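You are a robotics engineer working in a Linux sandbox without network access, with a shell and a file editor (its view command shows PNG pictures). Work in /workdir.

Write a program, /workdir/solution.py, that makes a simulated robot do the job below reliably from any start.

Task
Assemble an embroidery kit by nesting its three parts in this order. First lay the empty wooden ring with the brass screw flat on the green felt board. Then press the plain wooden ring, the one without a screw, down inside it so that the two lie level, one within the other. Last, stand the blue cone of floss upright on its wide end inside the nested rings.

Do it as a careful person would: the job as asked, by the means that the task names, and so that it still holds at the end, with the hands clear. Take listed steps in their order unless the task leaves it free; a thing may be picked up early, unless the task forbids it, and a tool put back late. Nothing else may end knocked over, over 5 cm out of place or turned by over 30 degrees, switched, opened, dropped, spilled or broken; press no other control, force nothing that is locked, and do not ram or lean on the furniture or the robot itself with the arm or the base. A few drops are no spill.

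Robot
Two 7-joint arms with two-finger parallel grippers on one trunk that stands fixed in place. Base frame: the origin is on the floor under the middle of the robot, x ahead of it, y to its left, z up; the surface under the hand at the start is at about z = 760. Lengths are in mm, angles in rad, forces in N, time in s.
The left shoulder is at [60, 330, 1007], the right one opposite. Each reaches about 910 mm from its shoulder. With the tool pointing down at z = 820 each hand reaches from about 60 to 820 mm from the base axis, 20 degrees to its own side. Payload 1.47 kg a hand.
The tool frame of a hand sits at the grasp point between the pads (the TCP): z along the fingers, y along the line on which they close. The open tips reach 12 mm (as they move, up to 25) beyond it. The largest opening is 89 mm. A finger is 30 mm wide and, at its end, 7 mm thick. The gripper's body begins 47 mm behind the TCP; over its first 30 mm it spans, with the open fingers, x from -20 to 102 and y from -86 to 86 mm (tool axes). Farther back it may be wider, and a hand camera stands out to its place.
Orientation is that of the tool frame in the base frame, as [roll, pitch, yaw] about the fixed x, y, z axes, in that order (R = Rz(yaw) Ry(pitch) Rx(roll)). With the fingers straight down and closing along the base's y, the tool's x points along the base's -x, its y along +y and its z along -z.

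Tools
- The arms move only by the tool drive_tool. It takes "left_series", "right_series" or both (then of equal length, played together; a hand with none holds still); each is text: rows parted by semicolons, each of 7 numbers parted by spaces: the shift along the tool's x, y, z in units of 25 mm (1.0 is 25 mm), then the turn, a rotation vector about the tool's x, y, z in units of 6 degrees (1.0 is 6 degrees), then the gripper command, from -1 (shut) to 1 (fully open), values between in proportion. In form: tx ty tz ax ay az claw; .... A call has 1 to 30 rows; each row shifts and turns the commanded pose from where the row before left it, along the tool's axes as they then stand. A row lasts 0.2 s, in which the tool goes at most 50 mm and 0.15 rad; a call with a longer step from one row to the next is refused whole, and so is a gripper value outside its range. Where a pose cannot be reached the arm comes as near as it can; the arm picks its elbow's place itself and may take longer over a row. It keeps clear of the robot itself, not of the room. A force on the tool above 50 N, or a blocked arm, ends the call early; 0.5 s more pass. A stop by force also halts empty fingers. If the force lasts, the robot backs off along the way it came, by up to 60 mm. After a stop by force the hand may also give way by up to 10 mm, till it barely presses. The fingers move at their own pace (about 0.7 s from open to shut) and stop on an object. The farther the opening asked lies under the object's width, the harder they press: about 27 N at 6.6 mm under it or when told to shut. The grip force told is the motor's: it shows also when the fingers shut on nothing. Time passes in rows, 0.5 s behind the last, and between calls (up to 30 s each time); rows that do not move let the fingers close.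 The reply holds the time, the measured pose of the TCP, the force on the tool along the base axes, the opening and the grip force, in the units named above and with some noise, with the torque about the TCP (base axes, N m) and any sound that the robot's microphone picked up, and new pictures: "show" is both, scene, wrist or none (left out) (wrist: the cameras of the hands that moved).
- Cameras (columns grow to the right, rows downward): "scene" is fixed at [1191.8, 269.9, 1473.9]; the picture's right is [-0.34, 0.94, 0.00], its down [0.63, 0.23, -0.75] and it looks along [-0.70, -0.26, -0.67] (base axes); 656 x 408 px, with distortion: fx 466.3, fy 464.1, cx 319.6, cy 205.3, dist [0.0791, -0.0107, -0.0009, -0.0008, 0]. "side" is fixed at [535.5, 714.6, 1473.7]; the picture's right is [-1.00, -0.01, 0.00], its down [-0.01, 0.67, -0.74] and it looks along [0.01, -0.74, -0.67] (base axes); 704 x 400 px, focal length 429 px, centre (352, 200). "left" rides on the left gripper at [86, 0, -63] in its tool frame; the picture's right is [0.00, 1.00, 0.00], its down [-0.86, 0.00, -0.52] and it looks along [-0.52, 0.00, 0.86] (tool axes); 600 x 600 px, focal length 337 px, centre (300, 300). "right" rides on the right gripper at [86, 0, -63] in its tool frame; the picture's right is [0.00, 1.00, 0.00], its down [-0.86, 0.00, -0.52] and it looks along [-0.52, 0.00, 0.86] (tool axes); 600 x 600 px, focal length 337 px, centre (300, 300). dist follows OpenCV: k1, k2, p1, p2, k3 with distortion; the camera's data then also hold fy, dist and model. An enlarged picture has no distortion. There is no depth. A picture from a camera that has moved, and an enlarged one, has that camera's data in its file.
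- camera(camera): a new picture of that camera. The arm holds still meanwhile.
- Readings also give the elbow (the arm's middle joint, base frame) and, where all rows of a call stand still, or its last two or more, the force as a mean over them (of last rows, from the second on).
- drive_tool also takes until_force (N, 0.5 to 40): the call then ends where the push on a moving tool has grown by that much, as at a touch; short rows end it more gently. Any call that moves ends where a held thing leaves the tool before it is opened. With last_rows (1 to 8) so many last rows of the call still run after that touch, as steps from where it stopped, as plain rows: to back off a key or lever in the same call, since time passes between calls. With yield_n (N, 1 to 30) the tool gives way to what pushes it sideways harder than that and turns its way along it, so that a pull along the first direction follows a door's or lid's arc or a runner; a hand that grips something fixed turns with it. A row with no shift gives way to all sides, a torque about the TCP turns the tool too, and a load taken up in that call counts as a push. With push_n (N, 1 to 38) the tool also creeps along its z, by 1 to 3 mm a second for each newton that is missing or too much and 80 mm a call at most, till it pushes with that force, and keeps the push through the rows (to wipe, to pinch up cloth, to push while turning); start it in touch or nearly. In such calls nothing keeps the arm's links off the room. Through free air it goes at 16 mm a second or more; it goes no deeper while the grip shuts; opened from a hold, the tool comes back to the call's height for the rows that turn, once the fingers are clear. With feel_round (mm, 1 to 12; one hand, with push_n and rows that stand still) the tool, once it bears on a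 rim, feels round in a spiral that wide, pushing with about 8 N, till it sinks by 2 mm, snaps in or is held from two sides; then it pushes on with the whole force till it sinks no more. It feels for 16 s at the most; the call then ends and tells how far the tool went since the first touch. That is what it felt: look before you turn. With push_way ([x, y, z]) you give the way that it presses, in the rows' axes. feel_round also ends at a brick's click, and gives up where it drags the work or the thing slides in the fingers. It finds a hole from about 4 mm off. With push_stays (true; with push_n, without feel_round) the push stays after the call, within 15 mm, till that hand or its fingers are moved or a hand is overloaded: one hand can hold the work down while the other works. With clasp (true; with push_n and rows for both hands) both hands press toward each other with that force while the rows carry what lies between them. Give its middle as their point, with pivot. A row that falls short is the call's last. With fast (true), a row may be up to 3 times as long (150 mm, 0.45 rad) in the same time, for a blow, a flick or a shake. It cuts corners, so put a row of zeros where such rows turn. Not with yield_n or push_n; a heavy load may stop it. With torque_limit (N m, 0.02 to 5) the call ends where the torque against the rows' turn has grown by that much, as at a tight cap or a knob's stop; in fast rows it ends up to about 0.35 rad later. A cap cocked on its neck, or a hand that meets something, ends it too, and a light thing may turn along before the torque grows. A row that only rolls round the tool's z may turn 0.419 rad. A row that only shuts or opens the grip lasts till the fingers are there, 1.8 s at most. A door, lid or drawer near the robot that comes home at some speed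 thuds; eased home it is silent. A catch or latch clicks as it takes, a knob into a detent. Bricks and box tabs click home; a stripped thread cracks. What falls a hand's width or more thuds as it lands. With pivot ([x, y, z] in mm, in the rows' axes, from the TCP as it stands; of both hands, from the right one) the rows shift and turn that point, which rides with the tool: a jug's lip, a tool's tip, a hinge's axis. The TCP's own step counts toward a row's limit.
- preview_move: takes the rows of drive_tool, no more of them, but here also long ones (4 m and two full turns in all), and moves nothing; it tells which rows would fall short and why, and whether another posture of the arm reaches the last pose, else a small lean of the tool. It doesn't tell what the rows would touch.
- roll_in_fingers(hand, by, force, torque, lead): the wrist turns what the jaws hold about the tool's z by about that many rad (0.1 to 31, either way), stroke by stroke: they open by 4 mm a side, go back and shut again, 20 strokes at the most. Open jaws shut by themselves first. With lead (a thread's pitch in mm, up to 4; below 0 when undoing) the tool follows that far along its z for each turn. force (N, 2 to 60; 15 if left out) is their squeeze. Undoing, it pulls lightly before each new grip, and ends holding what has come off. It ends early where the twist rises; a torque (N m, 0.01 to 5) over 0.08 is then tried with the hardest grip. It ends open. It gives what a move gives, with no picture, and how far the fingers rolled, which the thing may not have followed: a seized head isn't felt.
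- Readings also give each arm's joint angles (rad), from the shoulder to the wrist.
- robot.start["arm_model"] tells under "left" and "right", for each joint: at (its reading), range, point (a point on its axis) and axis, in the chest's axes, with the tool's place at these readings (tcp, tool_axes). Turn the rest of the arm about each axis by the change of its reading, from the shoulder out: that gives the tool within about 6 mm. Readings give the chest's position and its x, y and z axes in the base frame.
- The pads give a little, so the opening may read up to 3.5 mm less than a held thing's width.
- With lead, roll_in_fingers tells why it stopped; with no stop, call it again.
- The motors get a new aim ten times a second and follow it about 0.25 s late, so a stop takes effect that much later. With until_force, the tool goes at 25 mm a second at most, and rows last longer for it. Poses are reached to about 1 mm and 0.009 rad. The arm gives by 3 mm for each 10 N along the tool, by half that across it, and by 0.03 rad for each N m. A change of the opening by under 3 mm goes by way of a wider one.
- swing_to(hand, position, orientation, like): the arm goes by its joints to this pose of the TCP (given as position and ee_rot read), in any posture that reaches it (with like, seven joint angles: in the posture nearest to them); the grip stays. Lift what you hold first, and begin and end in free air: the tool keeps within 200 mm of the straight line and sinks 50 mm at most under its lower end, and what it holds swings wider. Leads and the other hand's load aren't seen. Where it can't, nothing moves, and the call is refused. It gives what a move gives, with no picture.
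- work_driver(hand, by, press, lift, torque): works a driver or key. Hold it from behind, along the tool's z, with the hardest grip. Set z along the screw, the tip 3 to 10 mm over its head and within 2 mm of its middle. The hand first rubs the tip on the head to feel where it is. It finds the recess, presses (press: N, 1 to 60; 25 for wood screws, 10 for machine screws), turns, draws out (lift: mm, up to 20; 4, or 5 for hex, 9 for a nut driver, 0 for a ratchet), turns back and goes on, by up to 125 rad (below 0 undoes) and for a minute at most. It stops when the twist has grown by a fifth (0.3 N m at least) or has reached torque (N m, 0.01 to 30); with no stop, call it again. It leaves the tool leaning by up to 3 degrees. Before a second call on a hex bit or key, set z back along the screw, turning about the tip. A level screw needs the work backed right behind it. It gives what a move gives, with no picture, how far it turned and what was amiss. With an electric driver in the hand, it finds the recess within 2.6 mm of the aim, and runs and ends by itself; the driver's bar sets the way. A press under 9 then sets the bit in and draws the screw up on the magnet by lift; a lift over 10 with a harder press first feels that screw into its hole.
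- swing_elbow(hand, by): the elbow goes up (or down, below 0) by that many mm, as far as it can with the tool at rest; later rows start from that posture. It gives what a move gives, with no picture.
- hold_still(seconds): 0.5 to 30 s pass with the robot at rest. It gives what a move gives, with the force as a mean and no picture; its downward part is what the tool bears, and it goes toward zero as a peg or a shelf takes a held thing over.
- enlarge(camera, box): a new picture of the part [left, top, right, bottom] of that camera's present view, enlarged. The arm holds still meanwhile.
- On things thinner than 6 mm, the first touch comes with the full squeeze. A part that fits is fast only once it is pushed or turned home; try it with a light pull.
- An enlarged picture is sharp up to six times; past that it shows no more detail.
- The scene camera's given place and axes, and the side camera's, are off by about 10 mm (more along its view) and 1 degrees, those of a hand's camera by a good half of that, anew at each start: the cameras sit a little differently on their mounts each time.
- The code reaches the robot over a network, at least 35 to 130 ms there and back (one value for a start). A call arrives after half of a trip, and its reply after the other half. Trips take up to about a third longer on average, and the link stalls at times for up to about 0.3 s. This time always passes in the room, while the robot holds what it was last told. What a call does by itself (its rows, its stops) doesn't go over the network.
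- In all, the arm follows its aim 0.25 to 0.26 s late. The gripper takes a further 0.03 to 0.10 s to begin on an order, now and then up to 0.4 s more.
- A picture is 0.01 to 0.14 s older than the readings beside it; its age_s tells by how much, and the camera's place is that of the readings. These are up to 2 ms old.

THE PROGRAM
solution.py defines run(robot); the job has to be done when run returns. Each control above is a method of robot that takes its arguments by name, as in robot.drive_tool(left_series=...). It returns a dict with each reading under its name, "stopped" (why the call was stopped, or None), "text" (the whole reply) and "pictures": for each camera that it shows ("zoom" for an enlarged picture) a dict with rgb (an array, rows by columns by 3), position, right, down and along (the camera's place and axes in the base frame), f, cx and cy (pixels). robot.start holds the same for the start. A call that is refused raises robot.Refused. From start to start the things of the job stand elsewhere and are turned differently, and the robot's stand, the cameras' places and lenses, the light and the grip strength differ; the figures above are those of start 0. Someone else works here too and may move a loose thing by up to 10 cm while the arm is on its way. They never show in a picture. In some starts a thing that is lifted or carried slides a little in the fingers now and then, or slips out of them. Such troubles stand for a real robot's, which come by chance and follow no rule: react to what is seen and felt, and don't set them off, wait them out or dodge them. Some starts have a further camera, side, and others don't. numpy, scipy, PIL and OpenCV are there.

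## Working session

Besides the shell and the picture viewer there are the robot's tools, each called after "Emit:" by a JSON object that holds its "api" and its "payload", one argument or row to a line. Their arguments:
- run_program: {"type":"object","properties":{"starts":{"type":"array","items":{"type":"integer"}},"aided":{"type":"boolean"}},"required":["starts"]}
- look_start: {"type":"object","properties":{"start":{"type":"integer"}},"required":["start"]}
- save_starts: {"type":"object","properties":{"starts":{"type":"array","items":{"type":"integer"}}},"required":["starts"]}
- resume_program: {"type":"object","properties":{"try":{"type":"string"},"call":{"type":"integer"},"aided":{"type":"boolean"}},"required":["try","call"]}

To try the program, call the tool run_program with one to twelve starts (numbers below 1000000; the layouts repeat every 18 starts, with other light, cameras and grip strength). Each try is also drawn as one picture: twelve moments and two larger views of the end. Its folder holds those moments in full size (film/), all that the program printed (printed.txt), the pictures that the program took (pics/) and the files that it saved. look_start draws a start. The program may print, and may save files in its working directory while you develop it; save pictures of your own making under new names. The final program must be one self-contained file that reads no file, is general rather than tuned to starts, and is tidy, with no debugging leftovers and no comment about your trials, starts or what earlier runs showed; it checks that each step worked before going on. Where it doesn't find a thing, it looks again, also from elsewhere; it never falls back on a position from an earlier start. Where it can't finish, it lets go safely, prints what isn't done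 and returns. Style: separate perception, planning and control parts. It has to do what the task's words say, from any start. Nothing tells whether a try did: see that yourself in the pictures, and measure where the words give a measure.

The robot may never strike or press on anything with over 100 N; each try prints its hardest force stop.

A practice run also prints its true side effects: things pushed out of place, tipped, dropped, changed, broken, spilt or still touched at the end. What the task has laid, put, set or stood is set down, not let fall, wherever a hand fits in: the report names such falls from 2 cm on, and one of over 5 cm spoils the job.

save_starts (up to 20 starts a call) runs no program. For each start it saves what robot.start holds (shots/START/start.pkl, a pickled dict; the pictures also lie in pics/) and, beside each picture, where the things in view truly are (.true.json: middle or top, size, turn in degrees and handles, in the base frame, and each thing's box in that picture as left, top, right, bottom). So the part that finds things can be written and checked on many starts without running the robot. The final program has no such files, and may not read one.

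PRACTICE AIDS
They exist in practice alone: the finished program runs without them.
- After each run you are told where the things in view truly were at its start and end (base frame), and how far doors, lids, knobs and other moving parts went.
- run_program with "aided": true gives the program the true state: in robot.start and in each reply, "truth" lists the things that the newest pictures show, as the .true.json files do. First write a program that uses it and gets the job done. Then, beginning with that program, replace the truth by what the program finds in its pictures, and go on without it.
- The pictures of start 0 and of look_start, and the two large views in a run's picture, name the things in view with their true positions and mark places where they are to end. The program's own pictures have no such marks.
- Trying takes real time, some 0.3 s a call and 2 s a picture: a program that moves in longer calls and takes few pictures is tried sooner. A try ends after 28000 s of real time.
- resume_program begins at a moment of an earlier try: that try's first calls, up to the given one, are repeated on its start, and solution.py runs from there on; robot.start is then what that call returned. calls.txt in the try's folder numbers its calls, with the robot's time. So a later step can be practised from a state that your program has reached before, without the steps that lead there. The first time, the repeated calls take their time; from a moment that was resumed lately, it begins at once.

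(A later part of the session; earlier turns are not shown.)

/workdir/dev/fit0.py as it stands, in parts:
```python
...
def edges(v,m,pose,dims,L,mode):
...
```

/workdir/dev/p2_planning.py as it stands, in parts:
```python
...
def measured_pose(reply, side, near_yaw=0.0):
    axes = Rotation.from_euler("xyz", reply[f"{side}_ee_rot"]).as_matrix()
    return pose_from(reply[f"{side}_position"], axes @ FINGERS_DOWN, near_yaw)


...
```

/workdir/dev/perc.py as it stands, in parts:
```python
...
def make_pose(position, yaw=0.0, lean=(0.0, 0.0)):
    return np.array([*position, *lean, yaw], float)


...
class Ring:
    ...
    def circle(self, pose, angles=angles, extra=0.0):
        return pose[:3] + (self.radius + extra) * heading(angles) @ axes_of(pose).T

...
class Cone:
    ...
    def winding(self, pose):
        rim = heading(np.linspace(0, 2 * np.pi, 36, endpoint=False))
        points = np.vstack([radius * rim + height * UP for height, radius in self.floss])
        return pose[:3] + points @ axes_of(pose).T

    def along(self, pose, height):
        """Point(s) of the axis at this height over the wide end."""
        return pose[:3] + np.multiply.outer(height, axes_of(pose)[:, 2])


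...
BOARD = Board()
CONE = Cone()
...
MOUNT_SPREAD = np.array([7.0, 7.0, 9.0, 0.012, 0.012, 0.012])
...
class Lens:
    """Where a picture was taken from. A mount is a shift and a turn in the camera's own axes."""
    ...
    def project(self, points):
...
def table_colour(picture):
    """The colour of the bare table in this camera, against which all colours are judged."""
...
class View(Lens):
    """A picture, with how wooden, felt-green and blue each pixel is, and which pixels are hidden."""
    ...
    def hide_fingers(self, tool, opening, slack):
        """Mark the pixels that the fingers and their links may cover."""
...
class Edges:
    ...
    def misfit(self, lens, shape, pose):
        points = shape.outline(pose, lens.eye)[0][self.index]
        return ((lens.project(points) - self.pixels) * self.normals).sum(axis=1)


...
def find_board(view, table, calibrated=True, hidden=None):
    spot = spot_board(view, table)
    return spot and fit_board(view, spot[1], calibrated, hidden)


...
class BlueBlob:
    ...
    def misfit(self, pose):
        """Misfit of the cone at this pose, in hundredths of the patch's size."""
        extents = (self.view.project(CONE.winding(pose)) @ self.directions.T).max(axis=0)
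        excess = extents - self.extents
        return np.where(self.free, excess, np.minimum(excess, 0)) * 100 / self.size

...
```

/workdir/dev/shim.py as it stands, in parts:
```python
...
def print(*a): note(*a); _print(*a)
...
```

```bash
cd /workdir/dev; cat p4_job.py shim.py build.sh; ls -R ../runs/006_start0 | head -60; cat ../runs/006_start0/printed.txt | head -50
```

```text
# ======================================================================================
# The job
# ======================================================================================

ATTEMPTS = 14
PRESS_FORCE = 10.0
SWEEP = [(x, y) for x in (480.0, 700.0) for y in (0.0, 300.0, 580.0, -300.0, -580.0)]


class Job:
    def __init__(self, robot):
        self.robot = robot
        self.hands = {side: Hand(robot, side) for side in ("left", "right")}
        self.world = World()
        self.pressed = False
        self.rests = {}                     # where each thing last rested on the bare table
        pictures = robot.start["pictures"]
        self.whites = {name: table_colour(picture) for name, picture in pictures.items()
                       if name not in self.hands}
        views = [hand.view(pictures[side]) for side, hand in self.hands.items()]
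        views += [View(pictures[name], white) for name, white in self.whites.items()]
        self.leads = {thing: spot(thing, views, self.world)[:2] for thing in (BOARD, OUTER, INNER, CONE)}

    # ---- Looking ---------------------------------------------------------------------

    def nearest_hand(self, place):
        return min(self.hands.values(), key=lambda hand: apart(hand.arm.shoulder, place))

    def make_room(self, hand):
        for other in self.hands.values():
            if other is not hand:
                other.park(self.world.table)
        return hand

    def places_to_look(self, thing):
        """Where the thing may be: where it was last seen, then wherever new pictures suggest."""
        if thing in self.world.poses:
            yield self.world.poses[thing]
        while self.leads[thing]:
            yield self.leads[thing].pop(0)
        for hand in self.hands.values():
            hand.park(self.world.table)
        views = [View(self.robot.camera(camera=name)["pictures"][name], white)
                 for name, white in self.whites.items()]
        yield from spot(thing, views, self.world)[:3]
        for place in SWEEP:
            hand = self.make_room(self.nearest_hand(place))
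            view = hand.look_at(np.array(place), self.world.table, distance=340)
            yield from spot(thing, [view], self.world)[:2]

    def calibrate(self, hand):
        """Find how the hand's camera really sits, and the table's height, from views of the board."""
        world = self.world
        for place in self.places_to_look(BOARD):
            self.make_room(hand)
            yaws = hand.arm.yaws(place, margin=0.6)
            first = np.clip(hand.aim[5], yaws[0], yaws[-1])
            way = 1 if first < yaws.mean() else -1
            plan = [(0.0, 330, 0.1), (2.2, 250, -0.3), (1.1, 240, 0.15)]
            sightings = []
            for turn, distance, tilt in plan * 2:
                view = hand.look_at(place, world.table, distance, first + way * turn, tilt)
                fit = find_board(view, world.table, calibrated=False)
                if fit is None:
                    break
                place, sightings = fit.pose, sightings[-2:] + [(view, fit)]
                if len(sightings) == len(plan):
                    mount, board, misfit = solve_mount(sightings, TABLE_GUESS, 30.0)
                    if misfit < 0.7:
                        hand.mount, world.poses[BOARD], world.table = mount, board, board[2]
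                        return
        raise Setback("the felt board is not to be seen")

    def survey(self, view, place):
        """Bring all that lies near the place up to date from a view of it."""
        world = self.world
        for thing in (BOARD, OUTER, INNER, CONE):
            if thing is BOARD:
                found = find_board(view, world.table)
                pose = found and found.pose
            elif thing is CONE:
                found = find_cone(view, world)
                pose = found and found[1]
            else:
                pose = find_ring(view, thing, world)
            if pose is not None and apart(pose, place) < 230:
                world.poses[thing] = pose
                if thing is OUTER:
                    world.screw = find_screw(view, pose)
            elif thing in world.poses and apart(world.poses[thing], place) < 60:
                del world.poses[thing]

    def locate(self, thing, target=None, hand=None):
        """Take a close look at the thing. Returns the hand that looked, fit to bring it to the target."""
        world, arms = self.world, [each.arm for each in self.hands.values()]
        for place in self.places_to_look(thing):
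            for _ in range(3):
                looker = hand or self.hands[choose_arm(arms, thing, place, place if target is None else target)]
                if looker.mount is None:
                    self.calibrate(looker)
                self.survey(self.make_room(looker).look_at(place, world.table), place)
                if thing not in world.poses:
                    break
                if apart(world.poses[thing], place) < 45:
                    self.leads[thing] = []
                    return looker
                place = world.poses[thing]
        raise Setback(f"the {thing.name} is not to be seen")

    # ---- What has been achieved ------------------------------------------------------

    def outer_is_laid(self):
        poses = self.world.poses
        return (OUTER in poses and BOARD in poses and slant(poses[OUTER]) < 0.04
                and BOARD.margin(poses[BOARD], OUTER.circle(poses[OUTER], extra=OUTER.half_wall)).min() > 1)

    def inner_is_in(self):
        poses = self.world.poses
        return (OUTER in poses and INNER in poses and apart(poses[INNER], poses[OUTER]) < 3.5
                and poses[INNER][2] - poses[OUTER][2] < 3.5 and slant(poses[INNER]) < 0.05)

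    def cone_is_stood(self):
        poses = self.world.poses
        return (INNER in poses and CONE in poses and slant(poses[CONE]) < 0.15
                and apart(poses[CONE], poses[INNER]) < INNER.radius - INNER.half_wall - CONE.radius - 6)

    def still_to_do(self):
        steps = [("lay the ring with the screw on the board", self.outer_is_laid(), self.lay_outer),
                 ("put the plain ring inside it", self.inner_is_in(), self.nest_inner),
                 ("press the plain ring level", self.inner_is_in() and self.pressed, self.press_inner),
                 ("stand the cone inside the rings", self.cone_is_stood(), self.stand_cone)]
        return [(name, action) for name, done, action in steps if not done]

    # ---- Handling --------------------------------------------------------------------

    def plan(self, hand, thing, target):
        options = transfers(hand.arm, thing, target, hand.aim[5], self.world)
        return next((option for option in itertools.islice(options, 0, 150, 3)
                     if hand.reaches(option.path(self.world.table))), None)

    def check_grip(self, hand, view):
        """Measure how the load sits in the fingers."""
        guess = hand.grip.thing(hand.pose)
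        if hand.load is CONE:
            pose = fit_held_cone(view, guess)
        else:
            other = self.world.poses.get(OUTER)
            hidden = view.hidden if other is None else view.hiding(OUTER, other)
            pinch = hand.pose[:3] + tool_axes(hand.pose)[:, 2] * (tip_reach(hand.opening) - 2)
            pose = fit_held_ring(view, hand.load, guess, pinch, hidden)
        if pose is None:
            raise Setback(f"the {hand.load.name} is not where the fingers should hold it")
        hand.grip = Grip.between(hand.pose, pose)
        return pose

    def pick_ring(self, hand, ring, pick):
        world = self.world
        side = np.sign(wrap(bearing(pick[:3] - world.poses[ring][:3]) - pick[5]))
        hand.claw = 2 * RING_OPENING / FULL_OPENING - 1
        hand.move(above(pick, world.table))
        hand.move(shifted(pick, 32 * UP), CARRY_STEP)
        fit = fit_edges(hand.view(), ring, world.poses[ring], [4, 4, 2, 0.01, 0.01, FIXED])
        if fit.matched < 50 or fit.share < 0.4 or apart(fit.pose, world.poses[ring]) > 6:
            raise Setback(f"the {ring.name} is no longer where it was")
        pose = resting(ring, fit.pose, world)
        pick = ring_pinch(ring, pose, pick[5], side, world)[0]
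        hand.move(shifted(pick, 14 * UP), CLOSE_STEP)
        if hand.lower(hand.aim[2] - pick[2]) and hand.pose[2] > pick[2] + 1.5:
            raise Setback(f"the fingers met something on their way to the {ring.name}")
        hand.open_to(0.0)
        if not 3.0 < hand.opening < (20.0 if ring is OUTER else 9.0):
            raise Setback(f"the fingers did not shut on the wall of the {ring.name}")
        return pose

    def pick_cone(self, hand, pick):
        world = self.world
        hand.move(above(pick, world.table))
        found = find_cone(hand.view(), world)
        if found is None or apart(found[1], world.poses[CONE]) > 12:
            raise Setback("the blue cone is no longer where it was")
        pick = shifted(pick, (found[1] - world.poses[CONE])[:3] * [1, 1, 0])
        hand.move(pick + [0, 0, hand.aim[2] - pick[2], 0, 0, 0], CLOSE_STEP)
        if hand.lower(hand.aim[2] - pick[2]) and hand.pose[2] > pick[2] + 6:
            raise Setback("the fingers met something on their way to the blue cone")
        hand.open_to(0.0)
        if not 26.0 < hand.opening < 54.0:
            raise Setback("the fingers did not shut on the blue cone")
        return found[1]

    def carry(self, hand, thing, transfer):
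        """Pick the thing up and bring it over the place where it is to land."""
        world = self.world
        if thing is CONE:
            pose = self.pick_cone(hand, transfer.pick)
        else:
            pose = self.pick_ring(hand, thing, transfer.pick)
        hand.load, hand.grip = thing, Grip.between(hand.pose, pose)
        self.rests[thing] = (world.poses.pop(thing), hand.aim[5])
        hand.move(at_height(hand.aim, transfer.route[0][2]), CLOSE_STEP)
        self.check_grip(hand, hand.view())
        for tool in transfer.route[1:]:
            hand.move(tool, CARRY_STEP)

    def set_down(self, hand, place, yaw):
        """Lower the load, upright, until it rests at the place, and let go."""
        world, thing = self.world, hand.load
        tool = hand.grip.tool(np.r_[place[:2], world.ground(place[:3]) + underside(thing)], yaw)
        hand.move(at_height(tool, max(hand.aim[2], tool[2] + 22)), CARRY_STEP)
        hand.move(shifted(tool, 16 * UP), CLOSE_STEP)
        if not hand.lower(24):
            hand.lower(12)
        self.let_go(hand, FULL_OPENING if thing is CONE else hand.opening + 12)

    def let_go(self, hand, opening):
        self.world.poses[hand.load] = hand.grip.thing(hand.pose)
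        hand.open_to(opening)
        hand.rise(self.world.table)

    def fetch(self, thing, goal):
        """Bring the thing over the goal's middle. Returns the hand that holds it."""
        world = self.world
        hand = self.locate(thing, world.poses[goal])
        if goal not in world.poses:
            raise Setback(f"the {goal.name} is no longer where it was")
        transfer = self.plan(hand, thing, np.r_[world.poses[goal][:2], world.felt])
        if transfer is None:
            raise Setback(f"the {thing.name} cannot be brought to the {goal.name}")
        self.carry(hand, thing, transfer)
        return hand

    # ---- The steps -------------------------------------------------------------------

    def lay_outer(self):
        world = self.world
        if CONE not in world.poses:
            self.locate(CONE, world.poses[BOARD])
        hand = self.fetch(OUTER, BOARD)
        view = hand.view()
        held = self.check_grip(hand, view)
        board = find_board(view, world.table, hidden=view.hiding(OUTER, held))
        if board is None:
            raise Setback("the felt board is no longer where it was")
        world.poses[BOARD] = board.pose
        self.set_down(hand, board.pose, hand.aim[5])
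        self.locate(OUTER, hand=hand)

    def nest_inner(self):
        world = self.world
        self.pressed = False
        hand = self.fetch(INNER, OUTER)
        for _ in range(4):
            if self.try_insertion(hand):
                hand.nudge(0.6 * UP)
                self.let_go(hand, hand.opening + 6)
                self.locate(INNER, hand=hand)
                return
        raise Setback("the plain ring does not go in")

    def try_insertion(self, hand):
        """Line the held ring up with the other in one picture and lower it. True once it is in."""
        world, yaw = self.world, hand.aim[5]
        rim = world.felt + 2 * OUTER.half_height
        hand.move(at_height(hand.aim, max(hand.aim[2], rim + 35)), CLOSE_STEP)
        hand.move(hand.grip.tool(np.r_[world.poses[OUTER][:2], rim + 30], yaw), CLOSE_STEP)
        view = hand.view()
        held = self.check_grip(hand, view)
        expected = world.poses[OUTER]
        fit = fit_edges(view, OUTER, at_height(make_pose(expected[:3]), rim - OUTER.half_height),
                        [4, 4, 2, 0.004, 0.004, FIXED], (14, 8, 4, 3), view.hiding(INNER, held))
        if fit.matched < 50 or fit.share < 0.6:
            raise Setback("the ring with the screw is no longer where it was")
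        world.poses[OUTER] = outer = fit.pose
        if apart(outer, held) > 6 or slant(held) > 0.04:
            return False
        mouth = outer[:3] + (OUTER.half_height + INNER.half_height) * UP
        hand.move(hand.grip.tool(mouth + 3 * UP, yaw), CLOSE_STEP)
        for _ in range(3):
            miss = (mouth - hand.grip.thing(hand.pose)[:3]) * [1, 1, 0]
            if np.linalg.norm(miss) < 0.45:
                break
            hand.nudge(0.8 * miss)
        hand.lower(13)
        expected = hand.grip.thing(hand.pose)
        fit = fit_edges(hand.view(), INNER, expected, [1, 1, 2, 0.05, 0.05, FIXED], (8, 4, 3))
        highest = INNER.circle(fit.pose)[:, 2].max()
        return fit.matched > 50 and highest < mouth[2] - 1.5 and apart(fit.pose, outer) < 3.5

    def press_inner(self):
        """Press the plain ring down at three places round its rim, feeling that it ends level."""
        world = self.world
        hand = self.locate(INNER)
        if not self.inner_is_in():
            return
        pose, yaw = world.poses[INNER], hand.aim[5]
        level = world.felt + 2 * OUTER.half_height + tip_reach(0.0)
        hand.open_to(0.0)
        heights = []
        for point in INNER.circle(pose, np.array([-2.0, 0.0, 2.0]), extra=1.0):
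            tool = at_height(make_pose(point, yaw), level + 16)
            hand.move(tool, CARRY_STEP)
            hand.lower(20, PRESS_FORCE)
            heights.append(hand.pose[2] - level)
            hand.move(tool, CLOSE_STEP)
        self.pressed = max(np.abs(heights)) < 2.5 and np.ptp(heights) < 1.5
        self.locate(INNER, hand=hand)

    def stand_cone(self):
        world = self.world
        hand = self.fetch(CONE, INNER)
        self.check_grip(hand, hand.view())
        self.set_down(hand, world.poses[INNER], hand.aim[5])
        self.locate(CONE, hand=hand)

    def make_safe(self):
        """Put back whatever is held, and raise the hands."""
        for hand in self.hands.values():
            if hand.load is not None and hand.opening > 2.0:
                self.set_down(hand, *self.rests[hand.load])
            elif hand.load is not None:
                self.leads[hand.load] = [hand.grip.thing(hand.pose)]
                hand.open_to(RING_OPENING)
            elif hand.claw == -1.0 and hand.opening > 2.0:
                hand.open_to(min(hand.opening + 14, FULL_OPENING))
            hand.rise(self.world.table)

    def assemble(self):
        for _ in range(ATTEMPTS):
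            try:
                self.make_safe()
                if BOARD not in self.world.poses:
                    self.locate(BOARD, (self.leads[OUTER] or [None])[0])
                steps = self.still_to_do()
                if not steps:
                    break
                steps[0][1]()
            except (Setback, self.robot.Refused) as setback:
                print(f"Setback: {setback}")
        self.make_safe()
        for hand in self.hands.values():
            hand.park(self.world.table)


def resting(ring, pose, world):
    """A ring's pose, set flat on the ground if that is how it lies."""
    flat = at_height(make_pose(pose[:3]), world.ground(ring.circle(pose)).max() + ring.half_height)
    return flat if slant(pose) < 0.03 and abs(pose[2] - flat[2]) < 2.5 else pose


def run(robot):
    job = Job(robot)
    job.assemble()
    left = [name for name, _ in job.still_to_do()]
    print("Not done: " + "; ".join(left) if left else "The kit is assembled.")


# ---- development shim (not part of the final program) ----
import pickle as _pickle, time as _time, traceback as _tb
np.set_printoptions(precision=2, suppress=True, linewidth=200)
_run = run
_LOG, _TEXT = [], []
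def note(*a):
    _TEXT.append('[%d] ' % len(_LOG) + ' '.join(str(x) for x in a))
class _Rec:
    def __init__(s, robot): s.r = robot; s.start = robot.start; s.Refused = robot.Refused; s.truth = None
    def __getattr__(s, name):
        def call(**kw):
            try: r = getattr(s.r, name)(**kw)
            except s.Refused as e:
                _LOG.append((name, kw, ('refused', str(e)))); note('REFUSED', name, e); raise
            _LOG.append((name, kw, r))
            if r.get('truth'): s.truth = r['truth']
            if name == 'preview_move' and 'fall short' in r['text']: note('  preview', r['text'][:170])
            if r.get('stopped') and 'as much as was asked' not in r['stopped']: note('STOPPED', r['stopped'][:200])
            return r
        return call
def _wrap(owner, name, show):
    f = owner[name] if isinstance(owner, dict) else getattr(owner, name)
    def g(*a, **k):
        r = f(*a, **k); t = show(a, r)
        if t: note(name, *t)
        return r
    if isinstance(owner, dict): owner[name] = g
    else: setattr(owner, name, g)
_NAMES = {'felt bead board': 'B', 'outer ring': 'O', 'inner hoop ring': 'I', 'floss cone': 'C'}
def _truth(job):
    return {_NAMES[t['name']]: [int(v) for v in t.get('top', t.get('centre'))] + ([t['tilt']] if t.get('tilt') else []) for t in (job.robot.truth or []) if t['name'] in _NAMES and not (t['name'] == 'floss cone' and t['centre'][1] < -380)}
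def _p(p): return '(%.1f %.1f %.1f s%.3f)' % (*p[:3], slant(p))
_wrap(globals(), 'solve_mount', lambda a, r: (r[0][:3], np.degrees(r[0][3:]), 'board', r[1], 'misfit %.2f' % r[2], [s[1].matched for s in a[0]]))
_wrap(Job, 'survey', lambda a, r: ([t.name[:5] + _p(p) for t, p in a[0].world.poses.items()], 'screw', a[0].world.screw and round(np.degrees(a[0].world.screw)), _truth(a[0])))
_wrap(Job, 'plan', lambda a, r: (a[1].side, a[2].name, r and (r.pick, len(r.route), r.place)))
_wrap(Job, 'check_grip', lambda a, r: (_p(r), 'off', a[1].grip.offset, 'axis', a[1].grip.axis, 'gap', a[1].opening))
_wrap(Job, 'try_insertion', lambda a, r: (r, 'outer', _p(a[0].world.poses[OUTER]), 'held', _p(a[1].grip.thing(a[1].pose)), _truth(a[0])))
_wrap(Hand, 'lower', lambda a, r: (a[0].side, r, a[0].pose[:3], 'tips %.1f' % (a[0].pose[2] - tip_reach(a[0].opening))))
_wrap(Hand, 'open_to', lambda a, r: a[1] == 0 and (a[0].side, a[0].opening))
_print = print
def print(*a): note(*a); _print(*a)
def run(robot):
    t0 = _time.process_time()
    try: _run(_Rec(robot))
    except Exception: print('CRASH', _tb.format_exc()[-1500:])
    note('cpu %.0f' % (_time.process_time() - t0))
    if not hasattr(robot, 'replay'):
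        _pickle.dump((robot.start, _LOG), open('log.pkl', 'wb'))
        open('notes.txt', 'w').write('\n'.join(_TEXT) + '\n')
#!/bin/bash
cd /workdir/dev
cat p0_head.py p1_perception.py p2_planning.py p3_control.py p4_job.py > final.py
cat p0_head.py p1_perception.py > perc.py
cat final.py "$@" > ../solution.py
python3 -m py_compile ../solution.py
../runs/006_start0:
calls.txt
film
film.png
pics
printed.txt
solution.py

../runs/006_start0/film:
00_0s.png
01_21s.png
02_47s.png
03_67s.png
04_87s.png
05_109s.png
06_138s.png
07_163s.png
08_194s.png
09_230s.png
10_286s.png
11_332s.png

../runs/006_start0/pics:
000_left.json
000_left.png
000_right.json
000_right.png
000_scene.json
000_scene.png
000_side.json
000_side.png
004_scene.json
004_scene.png
005_side.json
005_side.png
009_left.json
009_left.png
013_left.json
013_left.png
016_left.json
016_left.png
020_left.json
020_left.png
024_left.json
024_left.png
027_scene.json
027_scene.png
028_side.json
028_side.png
031_left.json
031_left.png
036_right.json
036_right.png
041_left.json
041_left.png
045_left.json
045_left.png
050_right.json
050_right.png
053_right.json
Setback: the ring with the screw is no longer where it was
Setback: the fingers met something on their way to the ring with the screw
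Setback: the fingers met something on their way to the ring with the screw
Setback: the fingers met something on their way to the ring with the screw
Setback: the fingers met something on their way to the ring with the screw
Setback: the fingers met something on their way to the ring with the screw
Setback: the fingers met something on their way to the ring with the screw
Setback: the fingers met something on their way to the ring with the screw
Setback: the fingers met something on their way to the ring with the screw
Setback: the fingers met something on their way to the ring with the screw
Setback: the fingers met something on their way to the ring with the screw
Setback: the fingers met something on their way to the ring with the screw
Setback: the fingers met something on their way to the ring with the screw
Not done: put the plain ring inside it; press the plain ring level; stand the cone inside the rings
```

```bash
cd /workdir/dev; sed -i "s/if not hasattr(robot, 'replay'):/if type(robot).__name__ != 'Replay':/" shim.py; sed -i 's/^ATTEMPTS = 14/ATTEMPTS = 14/' p4_job.py; cat >> shim.py <<'EOF'
ATTEMPTS = 6
EOF
./build.sh shim.py; sed -n 120,260p ../runs/006_start0/calls.txt | cut -c1-100 | tail -50
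```

```text
158 252.4 s preview_move
159 254.3 s drive_tool
160 256.4 s drive_tool
161 256.5 s camera
162 258.4 s drive_tool
163 260.6 s drive_tool
164 263.2 s drive_tool
165 263.2 s preview_move
166 265.2 s drive_tool
167 265.2 s camera
168 267.4 s preview_move
169 269.1 s drive_tool
170 271.3 s drive_tool
171 271.3 s camera
172 273.1 s drive_tool
173 275.3 s drive_tool
174 277.8 s drive_tool
175 277.9 s preview_move
176 279.8 s drive_tool
177 279.9 s camera
178 282.1 s preview_move
179 284.0 s drive_tool
180 286.1 s drive_tool
181 286.2 s camera
182 288.0 s drive_tool
183 290.3 s drive_tool
184 292.8 s drive_tool
185 292.9 s preview_move
186 294.6 s drive_tool
187 294.6 s camera
188 297.0 s preview_move
189 298.9 s drive_tool
190 301.1 s drive_tool
191 301.1 s camera
192 302.9 s drive_tool
193 304.9 s drive_tool
194 306.0 s drive_tool
195 308.2 s drive_tool
196 308.2 s camera
197 313.1 s drive_tool
198 313.2 s camera
199 315.8 s drive_tool
200 317.5 s drive_tool
201 320.0 s drive_tool
202 320.9 s drive_tool
203 323.3 s drive_tool
204 323.5 s preview_move
205 325.4 s drive_tool
206 325.5 s camera
207 332.1 s drive_tool
```

Emit:
{"api": "run_program", "payload": {
  "starts": [0],
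  "aided": true
}}

```text
start 0: the program ran to its end; ended at 210 s after 121 calls; force stops 0; side effects: none; picture: runs/007_start0/film.png
truly, at the start (base frame, mm): outer hoop ring middle [548.0, 253.0, 765.0], turned -90.0 degrees; felt bead board middle [566.0, 9.0, 764.0], turned 16.0 degrees; inner hoop ring middle [503.0, -310.0, 765.0], turned -10.0 degrees; outer ring top [543.0, 288.0, 760.0], turned -90.0 degrees; floss cone middle [775.0, 360.0, 808.0], turned 7.0 degrees; outer ring half middle [543.0, 331.0, 765.0], turned to 0.0 degrees (shut 0.0, open 3.0); outer ring screw middle [618.0, 281.0, 765.0], turned to 0.0 degrees (shut 0.0, open 2880.0); practice hoop middle [790.0, -248.0, 765.0], turned -70.0 degrees
truly, at the end (base frame, mm): outer hoop ring middle [590.0, -17.0, 773.0], turned -56.0 degrees; felt bead board middle [566.0, 9.0, 764.0], turned 16.0 degrees; inner hoop ring middle [502.0, -309.0, 765.0], turned -10.0 degrees; outer ring top [566.0, 9.0, 768.0], turned -56.0 degrees; floss cone middle [775.0, 360.0, 808.0], turned 7.0 degrees
truly, parts that move: outer ring half turns from 0 (shut) to 3 (open) degrees: 0 at the start, 0 to 0 on the way, 0 at the end; outer ring screw turns from 0 (shut) to 2880 (open) degrees: 0 at the start, 0 to 0 on the way, 0 at the end; practice hoop screw turns from -360 (shut) to 0 (open) degrees: 0 at the start, 0 to 0 on the way, 0 at the end; hoop thumb screw turns from -360 (shut) to 360 (open) degrees: -0 at the start, -0 to -0 on the way, -0 at the end; winder chuck turns from 0 (shut) to 360 (open) degrees: 0 at the start, 0 to 0 on the way, 0 at the end; winder crank turns from 0 (shut) to 360 (open) degrees: 0 at the start, 0 to 0 on the way, 0 at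 the end
Setback: the ring with the screw is no longer where it was
Setback: the fingers did not shut on the wall of the plain ring
Setback: the right hand did not arrive: stopped in row 3 (right hand): the held thing left the tool; the commanded pose is now the measured one
Setback: the fingers did not shut on the wall of the plain ring
Setback: the right hand did not arrive: stopped in row 3 (right hand): the held thing left the tool; the commanded pose is now the measured one
Not done: put the plain ring inside it; press the plain ring level; stand the cone inside the rings
```

```bash
cd /workdir; cat runs/007_start0/notes.txt | cut -c1-330
```

```text
[13] solve_mount [-3.09  0.48 -5.84] [-0.05 -0.3   0.75] board [566.77   9.56 756.97   0.     0.     0.29] misfit 0.12 [160, 139, 153]
[16] survey ['felt (566.7 9.2 757.0 s0.003)'] screw None {'B': [566, 9, 764], 'I': [503, -310, 765], 'O': [543, 288, 760], 'C': [775, 360, 808]}
[19] survey ['felt (566.7 9.2 757.0 s0.003)'] screw None {'B': [566, 9, 764], 'I': [503, -310, 765], 'O': [543, 288, 760], 'C': [775, 360, 808]}
[25] survey ['felt (566.7 9.2 757.0 s0.003)'] screw None {'B': [566, 9, 764], 'I': [503, -310, 765], 'O': [543, 288, 760], 'C': [775, 360, 808]}
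[53] survey ['felt (566.7 9.2 757.0 s0.003)', 'blue (773.7 363.2 744.5 s0.043)'] screw None {'B': [566, 9, 764], 'I': [503, -310, 765], 'O': [543, 288, 760], 'C': [775, 360, 808]}
[56] survey ['felt (566.7 9.2 757.0 s0.003)', 'blue (773.7 363.2 744.5 s0.043)', 'ring (543.4 288.5 763.6 s0.007)'] screw 358 {'B': [566, 9, 764], 'I': [503, -310, 765], 'O': [543, 288, 760], 'C': [775, 360, 808]}
[57] plan left ring with the screw (array([478.74, 267.54, 785.73,   0.  ,   0.  ,   1.88]), 2, array([500.53,  -6.08, 792.32,   0.  ,   0.01,   1.8 ]))
[60] Setback: the ring with the screw is no longer where it was
[64] survey ['felt (566.7 9.2 757.0 s0.003)', 'blue (773.7 363.2 744.5 s0.043)', 'ring (567.6 219.9 764.1 s0.006)'] screw 30 {'B': [566, 9, 764], 'I': [503, -310, 765], 'O': [566, 219, 760], 'C': [775, 360, 808]}
[67] survey ['felt (569.9 9.3 757.0 s0.000)', 'blue (773.7 363.2 744.5 s0.043)', 'ring (566.6 219.9 763.6 s0.005)'] screw 30 {'B': [566, 9, 764], 'I': [503, -310, 765], 'O': [566, 219, 760], 'C': [775, 360, 808]}
[68] plan left ring with the screw (array([499.81, 207.37, 785.79,   0.  ,   0.  ,   1.76]), 2, array([503.75,  -6.2 , 792.32,   0.  ,   0.  ,   1.8 ]))
[73] lower left False [500.2 206.7 785.1] tips 759.9
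[74] open_to left 5.6
[76] check_grip (566.8 221.7 800.5 s0.006) off [  1.88 -67.74 -21.19] axis [-0.  0.  1.] gap 5.6
[78] check_grip (567.1 10.5 798.7 s0.007) off [  1.37 -67.28 -20.73] axis [-0. -0.  1.] gap 5.6
[81] lower left True [501.3  -6.6 792.9] tips 768.1
[86] survey ['felt (566.3 9.2 757.0 s0.003)', 'blue (773.7 363.2 744.5 s0.043)', 'ring (566.5 9.2 772.1 s0.004)'] screw 32 {'B': [566, 9, 764], 'I': [503, -310, 765], 'O': [566, 9, 768], 'C': [775, 360, 808]}
[96] solve_mount [-3.28 -4.15  1.39] [0.09 0.17 0.46] board [566.42   8.97 759.98   0.     0.     0.28] misfit 0.11 [155, 143, 128]
[99] survey ['felt (566.4 9.0 760.0 s0.000)', 'blue (773.7 363.2 744.5 s0.043)', 'ring (566.5 9.2 772.1 s0.004)', 'plain(503.5 -309.8 767.6 s0.001)'] screw 32 {'B': [566, 9, 764], 'I': [503, -310, 765], 'O': [566, 9, 768], 'C': [775, 360, 808]}
[100] plan right plain ring (array([ 442.9 , -294.41,  793.  ,    0.  ,    0.  ,   -1.82]), 2, array([506.7 ,  27.35, 798.33,   0.  ,  -0.  ,  -1.86]))
[105] lower right False [ 442.1 -294.2  792.2] tips 767.0
[106] open_to right 0.2
[106] Setback: the fingers did not shut on the wall of the plain ring
[107] STOPPED stopped in row 3 (right hand): the held thing left the tool; the commanded pose is now the measured one
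[107] Setback: the right hand did not arrive: stopped in row 3 (right hand): the held thing left the tool; the commanded pose is now the measured one
[111] survey ['felt (566.4 9.0 760.0 s0.000)', 'blue (773.7 363.2 744.5 s0.043)', 'ring (566.5 9.2 772.1 s0.004)', 'plain(503.3 -309.3 767.7 s0.005)'] screw 32 {'B': [566, 9, 764], 'I': [503, -310, 765], 'O': [566, 9, 768], 'C': [775, 360, 808]}
[112] plan right plain ring (array([ 442.73, -293.96,  792.88,    0.  ,    0.  ,   -1.82]), 2, array([506.82,  27.41, 798.33,  -0.  ,  -0.  ,  -1.86]))
[117] lower right False [ 442.1 -294.1  792.2] tips 767.0
[118] open_to right 0.1
[118] Setback: the fingers did not shut on the wall of the plain ring
[119] STOPPED stopped in row 3 (right hand): the held thing left the tool; the commanded pose is now the measured one
[119] Setback: the right hand did not arrive: stopped in row 3 (right hand): the held thing left the tool; the commanded pose is now the measured one
[121] Not done: put the plain ring inside it; press the plain ring level; stand the cone inside the rings
[121] cpu 41
```

```bash
cd /workdir/dev; cat > t_cal.py <<'EOF'
import sys,pickle; from final import *
np.set_printoptions(precision=3,suppress=True,linewidth=200)
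start,log=pickle.load(open(sys.argv[1]+'/log.pkl','rb'))
for side in ('left','right'):
    white=table_colour(start['pictures'][side])
    S=[];R=[]
    for k,(n,kw,r) in enumerate(log):
        if n=='camera' and kw['camera']==side:
            pic=r['pictures'][side]; v=View(pic,white)
            pose=measured_pose(r,side) if side+'_position' in r else None
            if pose is not None: v.hide_fingers(pose,r[side+'_finger_gap'],10)
            else: print('nopose',r.keys())
            f=find_board(v,760,calibrated=False)
            print(k,side,pic['f'],pic['cx'],pic['cy'],pic.get('age_s'),np.array(pic['position']).round(), f and (f.matched,f.pose))
            if f and f.matched>100: S.append((v,f))
    def solve(S,free):
        first=S[0][1].pose
        def res(x):
            x=x*free
            out=[]
            for v,f in S:
                L=Lens(v.picture,x[:6]); L.focal=L.focal*(1+x[10]); L.centre=L.centre+x[12:14]
                p=make_pose(np.r_[first[:2],760]+x[6:9],first[5]+x[9]); p[5]+=np.pi*np.round((f.pose[5]-p[5])/np.pi)
                out.append(f.edges.misfit(L,BOARD,p)+x[11])
            return np.concatenate(out+[x[:6]/MOUNT_SPREAD*.3])
        r=least_squares(res,np.zeros(14),loss='cauchy',f_scale=.5,x_scale=np.r_[MOUNT_SPREAD,5,5,5,.02,.01,.3,1,1])
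        x=r.x*free
        print('  mount',x[:3],np.degrees(x[3:6]),'board',np.r_[first[:2],760]+x[6:9],'df %.4f bias %.2f'%(x[10],x[11]),x[12:],'cost %.1f med %.3f'%(r.cost,np.median(np.abs(r.fun))))
    for name,SS in (('first3',S[:3]),('all',S)):
      print(name,len(SS))
      for z,df,b,c in ((1,0,0,0),(0,0,0,0),(0,1,0,0),(0,0,1,0),(1,1,0,0),(1,0,1,0),(0,1,1,0),(1,1,1,0),(0,1,1,1)):
        print((z,df,b,c),end=''); solve(SS,np.r_[np.ones(8),z,1,df,b,c,c])
EOF
python3 t_cal.py ../runs/007_start0
```

```text
nopose dict_keys(['stopped', 'text', 'taken', 'truth', 'pictures'])
6 left 336.8 300.0 300.0 0.066 [ 456.  -88. 1054.] (160, array([568.066,  13.405, 752.106,   0.005,   0.006,   0.275]))
nopose dict_keys(['stopped', 'text', 'taken', 'truth', 'pictures'])
9 left 336.8 300.0 300.0 0.066 [ 587.   21. 1012.] (160, array([566.432,   7.096, 751.078,  -0.   ,  -0.   ,   0.273]))
nopose dict_keys(['stopped', 'text', 'taken', 'truth', 'pictures'])
12 left 336.8 300.0 300.0 0.093 [620. -53. 989.] (160, array([563.416,   9.765, 751.706,   0.004,   0.   ,   0.274]))
nopose dict_keys(['stopped', 'text', 'taken', 'truth', 'pictures'])
15 left 336.8 300.0 300.0 0.084 [647. -54. 991.] (160, array([563.05 ,   9.582, 751.956,   0.002,  -0.   ,   0.274]))
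nopose dict_keys(['stopped', 'text', 'taken', 'truth', 'pictures'])
18 left 336.8 300.0 300.0 0.067 [762. 300. 999.] None
nopose dict_keys(['stopped', 'text', 'taken', 'truth', 'pictures'])
24 left 336.8 300.0 300.0 0.069 [ 789.  310. 1000.] None
nopose dict_keys(['stopped', 'text', 'taken', 'truth', 'pictures'])
32 left 336.8 300.0 300.0 0.091 [ 583.  224. 1074.] None
nopose dict_keys(['stopped', 'text', 'taken', 'truth', 'pictures'])
35 left 336.8 300.0 300.0 0.093 [ 586.  509. 1076.] None
nopose dict_keys(['stopped', 'text', 'taken', 'truth', 'pictures'])
49 left 336.8 300.0 300.0 0.062 [ 740.  230. 1090.] None
nopose dict_keys(['stopped', 'text', 'taken', 'truth', 'pictures'])
52 left 336.8 300.0 300.0 0.064 [ 800.  302. 1000.] None
nopose dict_keys(['stopped', 'text', 'taken', 'truth', 'pictures'])
55 left 336.8 300.0 300.0 0.081 [619. 239. 992.] None
nopose dict_keys(['stopped', 'text', 'taken', 'truth', 'pictures'])
59 left 336.8 300.0 300.0 0.084 [507. 186. 881.] None
nopose dict_keys(['stopped', 'text', 'taken', 'truth', 'pictures'])
63 left 336.8 300.0 300.0 0.063 [576. 199. 992.] None
nopose dict_keys(['stopped', 'text', 'taken', 'truth', 'pictures'])
66 left 336.8 300.0 300.0 0.09 [606. 135. 992.] (55, array([563.696,  10.969, 752.08 ,  -0.002,  -0.001,   0.274]))
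nopose dict_keys(['stopped', 'text', 'taken', 'truth', 'pictures'])
70 left 336.8 300.0 300.0 0.081 [515. 123. 880.] None
nopose dict_keys(['stopped', 'text', 'taken', 'truth', 'pictures'])
75 left 336.8 300.0 300.0 0.091 [517. 123. 885.] None
nopose dict_keys(['stopped', 'text', 'taken', 'truth', 'pictures'])
77 left 336.8 300.0 300.0 0.069 [522. -89. 884.] (86, array([563.674,  11.478, 752.163,   0.004,   0.002,   0.274]))
nopose dict_keys(['stopped', 'text', 'taken', 'truth', 'pictures'])
85 left 336.8 300.0 300.0 0.093 [591. -82. 991.] (155, array([563.315,  11.358, 751.563,   0.006,   0.   ,   0.274]))
first3 3
(1, 0, 0, 0)  mount [-3.316  0.328 -5.689] [-0.032 -0.345  0.77 ] board [566.805   9.6   756.814] df 0.0000 bias 0.00 [0. 0.] cost 7.3 med 0.114
(0, 0, 0, 0)  mount [-0.747  2.665 -8.543] [-0.214  0.186  0.24 ] board [566.286   9.053 760.   ] df 0.0000 bias 0.00 [0. 0.] cost 10.5 med 0.153
(0, 1, 0, 0)  mount [-0.514  2.526 -7.379] [-0.194  0.268  0.033] board [566.244   9.066 760.   ] df -0.0048 bias 0.00 [0. 0.] cost 9.5 med 0.144
(0, 0, 1, 0)  mount [-0.412  2.643 -7.552] [-0.254  0.301 -0.062] board [566.226   9.083 760.   ] df -0.0000 bias -0.45 [0. 0.] cost 8.0 med 0.128
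(1, 1, 0, 0)  mount [-3.166  0.407 -5.641] [-0.036 -0.31   0.718] board [566.778   9.578 756.949] df -0.0007 bias 0.00 [0. 0.] cost 7.3 med 0.119
(1, 0, 1, 0)  mount [-2.48   0.874 -5.794] [-0.099 -0.149  0.483] board [566.648   9.486 757.592] df -0.0000 bias -0.27 [0. 0.] cost 6.5 med 0.114
(0, 1, 1, 0)  mount [-0.478  2.767 -8.128] [-0.291  0.278 -0.008] board [566.237   9.085 760.   ] df 0.0042 bias -0.64 [0. 0.] cost 7.8 med 0.123
(1, 1, 1, 0)  mount [-2.944  0.774 -6.442] [-0.131 -0.262  0.658] board [566.734   9.552 757.206] df 0.0068 bias -0.56 [0. 0.] cost 5.9 med 0.114
(0, 1, 1, 1)  mount [-0.202  3.064 -9.854] [-0.013  0.23  -0.161] board [566.241   9.069 760.   ] df 0.0141 bias -1.16 [0.838 2.414] cost 6.8 med 0.112
all 5
(1, 0, 0, 0)  mount [-1.889  2.176 -6.619] [-0.27   0.056 -0.033] board [566.382   9.375 758.043] df 0.0000 bias 0.00 [0. 0.] cost 20.4 med 0.147
(0, 0, 0, 0)  mount [-0.567  3.279 -8.397] [-0.322  0.342 -0.389] board [566.168   9.09  760.   ] df 0.0000 bias 0.00 [0. 0.] cost 23.4 med 0.182
(0, 1, 0, 0)  mount [-0.521  2.954 -7.039] [-0.271  0.362 -0.451] board [566.159   9.119 760.   ] df -0.0058 bias 0.00 [0. 0.] cost 21.8 med 0.175
(0, 0, 1, 0)  mount [-0.491  3.003 -7.487] [-0.315  0.356 -0.403] board [566.167   9.125 760.   ] df 0.0000 bias -0.45 [0. 0.] cost 20.9 med 0.171
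(1, 1, 0, 0)  mount [-1.769  2.115 -5.825] [-0.247  0.081 -0.068] board [566.367   9.36  758.303] df -0.0044 bias 0.00 [0. 0.] cost 19.6 med 0.156
(1, 0, 1, 0)  mount [-1.785  2.121 -6.041] [-0.282  0.065 -0.004] board [566.387   9.373 758.291] df 0.0000 bias -0.39 [0. 0.] cost 18.6 med 0.154
(0, 1, 1, 0)  mount [-0.491  3.    -7.47 ] [-0.314  0.356 -0.404] board [566.166   9.125 760.   ] df -0.0001 bias -0.44 [0. 0.] cost 20.9 med 0.172
(1, 1, 1, 0)  mount [-1.811  2.141 -6.199] [-0.291  0.056  0.018] board [566.394   9.373 758.269] df 0.0013 bias -0.45 [0. 0.] cost 18.6 med 0.154
(0, 1, 1, 1)  mount [-0.469  2.945 -7.012] [-0.391  0.307 -0.424] board [566.168   9.116 760.   ] df -0.0023 bias -0.35 [ 0.38  -0.584] cost 20.7 med 0.173
nopose dict_keys(['stopped', 'text', 'taken', 'truth', 'pictures'])
28 right 336.8 300.0 300.0 0.098 [ 487.  130. 1075.] (160, array([571.178,   6.422, 763.228,   0.002,  -0.009,   0.272]))
nopose dict_keys(['stopped', 'text', 'taken', 'truth', 'pictures'])
39 right 336.8 300.0 300.0 0.082 [ 491. -170. 1077.] None
nopose dict_keys(['stopped', 'text', 'taken', 'truth', 'pictures'])
42 right 336.8 300.0 300.0 0.094 [ 495. -452. 1078.] None
nopose dict_keys(['stopped', 'text', 'taken', 'truth', 'pictures'])
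45 right 336.8 300.0 300.0 0.092 [ 596.   71. 1076.] (151, array([568.813,   5.789, 762.679,   0.   ,  -0.009,   0.271]))
nopose dict_keys(['stopped', 'text', 'taken', 'truth', 'pictures'])
89 right 336.8 300.0 300.0 0.096 [ 537.  131. 1067.] (155, array([570.193,   5.85 , 763.204,  -0.003,  -0.009,   0.271]))
nopose dict_keys(['stopped', 'text', 'taken', 'truth', 'pictures'])
92 right 336.8 300.0 300.0 0.09 [ 589.   -7. 1009.] (157, array([561.174,   7.61 , 762.467,  -0.004,   0.002,   0.269]))
nopose dict_keys(['stopped', 'text', 'taken', 'truth', 'pictures'])
95 right 336.8 300.0 300.0 0.075 [634.  41. 987.] (150, array([566.086,   3.857, 762.96 ,  -0.005,  -0.002,   0.27 ]))
nopose dict_keys(['stopped', 'text', 'taken', 'truth', 'pictures'])
98 right 336.8 300.0 300.0 0.084 [ 589. -262.  996.] None
nopose dict_keys(['stopped', 'text', 'taken', 'truth', 'pictures'])
102 right 336.8 300.0 300.0 0.073 [ 463. -211.  888.] None
nopose dict_keys(['stopped', 'text', 'taken', 'truth', 'pictures'])
110 right 336.8 300.0 300.0 0.093 [ 533. -218.  995.] None
nopose dict_keys(['stopped', 'text', 'taken', 'truth', 'pictures'])
114 right 336.8 300.0 300.0 0.08 [ 463. -209.  889.] None
first3 3
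(1, 0, 0, 0)  mount [-4.899 -3.428  4.726] [0.194 0.523 0.477] board [562.779   6.459 756.549] df 0.0000 bias 0.00 [0. 0.] cost 3.2 med 0.082
(0, 0, 0, 0)  mount [-1.877 -1.91   3.53 ] [0.522 0.643 0.407] board [564.372   3.828 760.   ] df 0.0000 bias 0.00 [0. 0.] cost 15.5 med 0.197
(0, 1, 0, 0)  mount [-2.643 -2.291  1.25 ] [0.572 0.578 0.422] board [563.954   4.045 760.   ] df 0.0075 bias 0.00 [0. 0.] cost 15.1 med 0.195
(0, 0, 1, 0)  mount [-2.338 -2.404  3.617] [0.202 0.534 0.273] board [565.002   6.246 760.   ] df 0.0000 bias -0.50 [0. 0.] cost 3.4 med 0.085
(1, 1, 0, 0)  mount [-4.886 -3.426  4.781] [0.193 0.524 0.476] board [562.786   6.464 756.546] df -0.0002 bias 0.00 [0. 0.] cost 3.2 med 0.081
(1, 0, 1, 0)  mount [-4.094 -3.107  4.383] [0.195 0.526 0.412] board [563.481   6.402 757.629] df -0.0000 bias -0.16 [0. 0.] cost 3.2 med 0.080
(0, 1, 1, 0)  mount [-2.755 -2.51   2.043] [0.247 0.498 0.292] board [564.732   6.154 760.   ] df 0.0055 bias -0.49 [0. 0.] cost 3.1 med 0.085
(1, 1, 1, 0)  mount [-3.277 -2.734  2.72 ] [0.233 0.505 0.337] board [564.257   6.232 759.151] df 0.0041 bias -0.37 [0. 0.] cost 3.1 med 0.083
(0, 1, 1, 1)  mount [-3.015 -2.308  2.467] [0.201 0.512 0.289] board [564.727   6.074 760.   ] df 0.0044 bias -0.50 [-0.361 -0.142] cost 3.1 med 0.082
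all 5
(1, 0, 0, 0)  mount [-2.657 -5.601  3.119] [0.236 0.293 0.273] board [566.488   8.711 758.054] df 0.0000 bias 0.00 [0. 0.] cost 14.4 med 0.151
(0, 0, 0, 0)  mount [-3.673 -4.77   1.426] [0.205 0.137 0.148] board [566.464   8.978 760.   ] df 0.0000 bias 0.00 [0. 0.] cost 22.6 med 0.144
(0, 1, 0, 0)  mount [-3.774 -4.766  0.868] [0.205 0.115 0.141] board [566.49    8.966 760.   ] df 0.0023 bias 0.00 [0. 0.] cost 22.3 med 0.154
(0, 0, 1, 0)  mount [-2.93  -4.424  2.465] [0.11  0.274 0.157] board [566.319   8.961 760.   ] df -0.0000 bias -0.51 [0. 0.] cost 12.2 med 0.112
(1, 1, 0, 0)  mount [-2.667 -5.595  3.047] [0.236 0.29  0.273] board [566.49    8.71  758.063] df 0.0003 bias 0.00 [0. 0.] cost 14.4 med 0.149
(1, 0, 1, 0)  mount [-2.773 -4.992  2.992] [0.159 0.29  0.218] board [566.402   8.834 758.958] df 0.0000 bias -0.34 [0. 0.] cost 10.0 med 0.122
(0, 1, 1, 0)  mount [-3.201 -4.401  1.287] [0.109 0.219 0.152] board [566.379   8.934 760.   ] df 0.0048 bias -0.53 [0. 0.] cost 10.6 med 0.110
(1, 1, 1, 0)  mount [-2.949 -4.856  2.109] [0.148 0.255 0.204] board [566.421   8.841 759.171] df 0.0032 bias -0.39 [0. 0.] cost 9.3 med 0.115
(0, 1, 1, 1)  mount [-3.742 -4.398  0.931] [0.155 0.241 0.154] board [566.432   8.983 760.   ] df 0.0062 bias -0.55 [-0.846  0.356] cost 9.2 med 0.105
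```

```bash
cd /workdir/dev; cat > sheet.py <<'EOF'
import sys,pickle,numpy as np,cv2
from PIL import Image
start,log=pickle.load(open(sys.argv[1]+'/log.pkl','rb'))
ims=[]
for k in map(int,sys.argv[2:]):
    n,kw,r=log[k]; p=list(r['pictures'].values())[0]
    im=np.zeros((600,600,3),np.uint8); a=p['rgb'][:600,:600]; im[:a.shape[0],:a.shape[1]]=a
    cv2.putText(im,str(k),(5,25),0,0.8,(255,0,0),2); ims.append(im)
while len(ims)%3 and len(ims)>3: ims.append(np.zeros_like(ims[0]))
Image.fromarray(np.vstack([np.hstack(ims[i:i+3]) for i in range(0,len(ims),3)])).save('/tmp/sheet.png')
EOF
python3 sheet.py ../runs/007_start0 18 24 52
```

```text
(no output)
```

View /tmp/sheet.png

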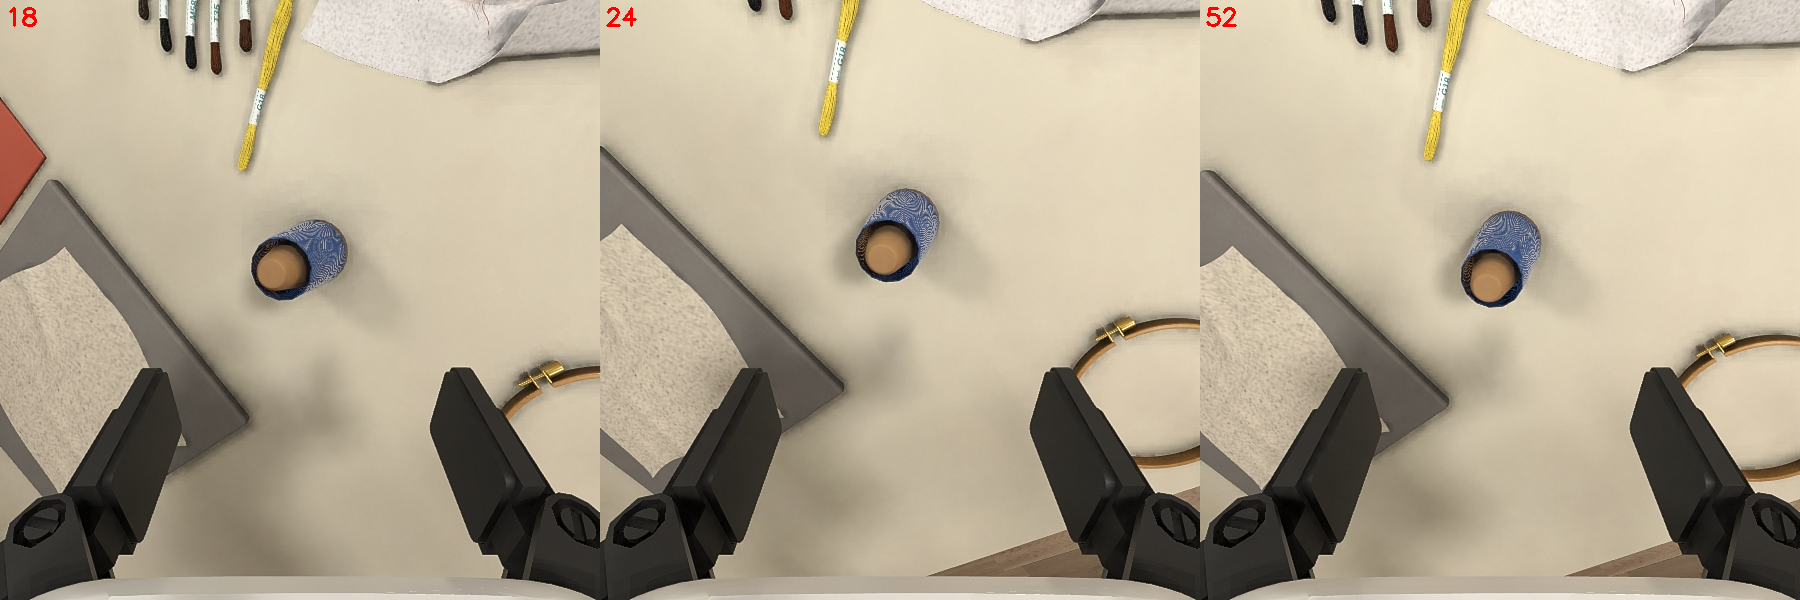

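```bash
cd /workdir/dev; cat > t_cone.py <<'EOF'
import sys,pickle; from final import *
from PIL import Image
np.set_printoptions(precision=3,suppress=True,linewidth=200)
start,log=pickle.load(open('../runs/007_start0/log.pkl','rb'))
white=table_colour(start['pictures']['left'])
mount=np.r_[-0.49,3.0,-7.49,np.radians([-0.315,0.356,-0.403])]
tiles=[]
for k in (18,24,52,49,32,55):
    v=View(log[k][2]['pictures']['left'],white,mount)
    pose=make_pose([775,360,760])
    c=v.project(CONE.along(pose,48)).astype(int); x0,y0=np.clip(c-75,0,450)
    im=cv2.resize(v.picture['rgb'][y0:y0+150,x0:x0+150],None,fx=4,fy=4,interpolation=cv2.INTER_CUBIC)
    for p in v.project(CONE.winding(pose)): cv2.circle(im,tuple(np.round((p-[x0,y0]+.5)*4).astype(int).tolist()),1,(255,0,0),-1)
    m=cv2.resize(v.cues['blue'][y0:y0+150,x0:x0+150],None,fx=2,fy=2,interpolation=cv2.INTER_NEAREST)
    im[:150,:150]=(cv2.resize(m,(150,150))[...,None]*255).astype(np.uint8)
    tiles.append(im)
Image.fromarray(np.vstack([np.hstack(tiles[:3]),np.hstack(tiles[3:])])).save('/tmp/sheet.png')
EOF
python3 t_cone.py
```

```text
(no output)
```

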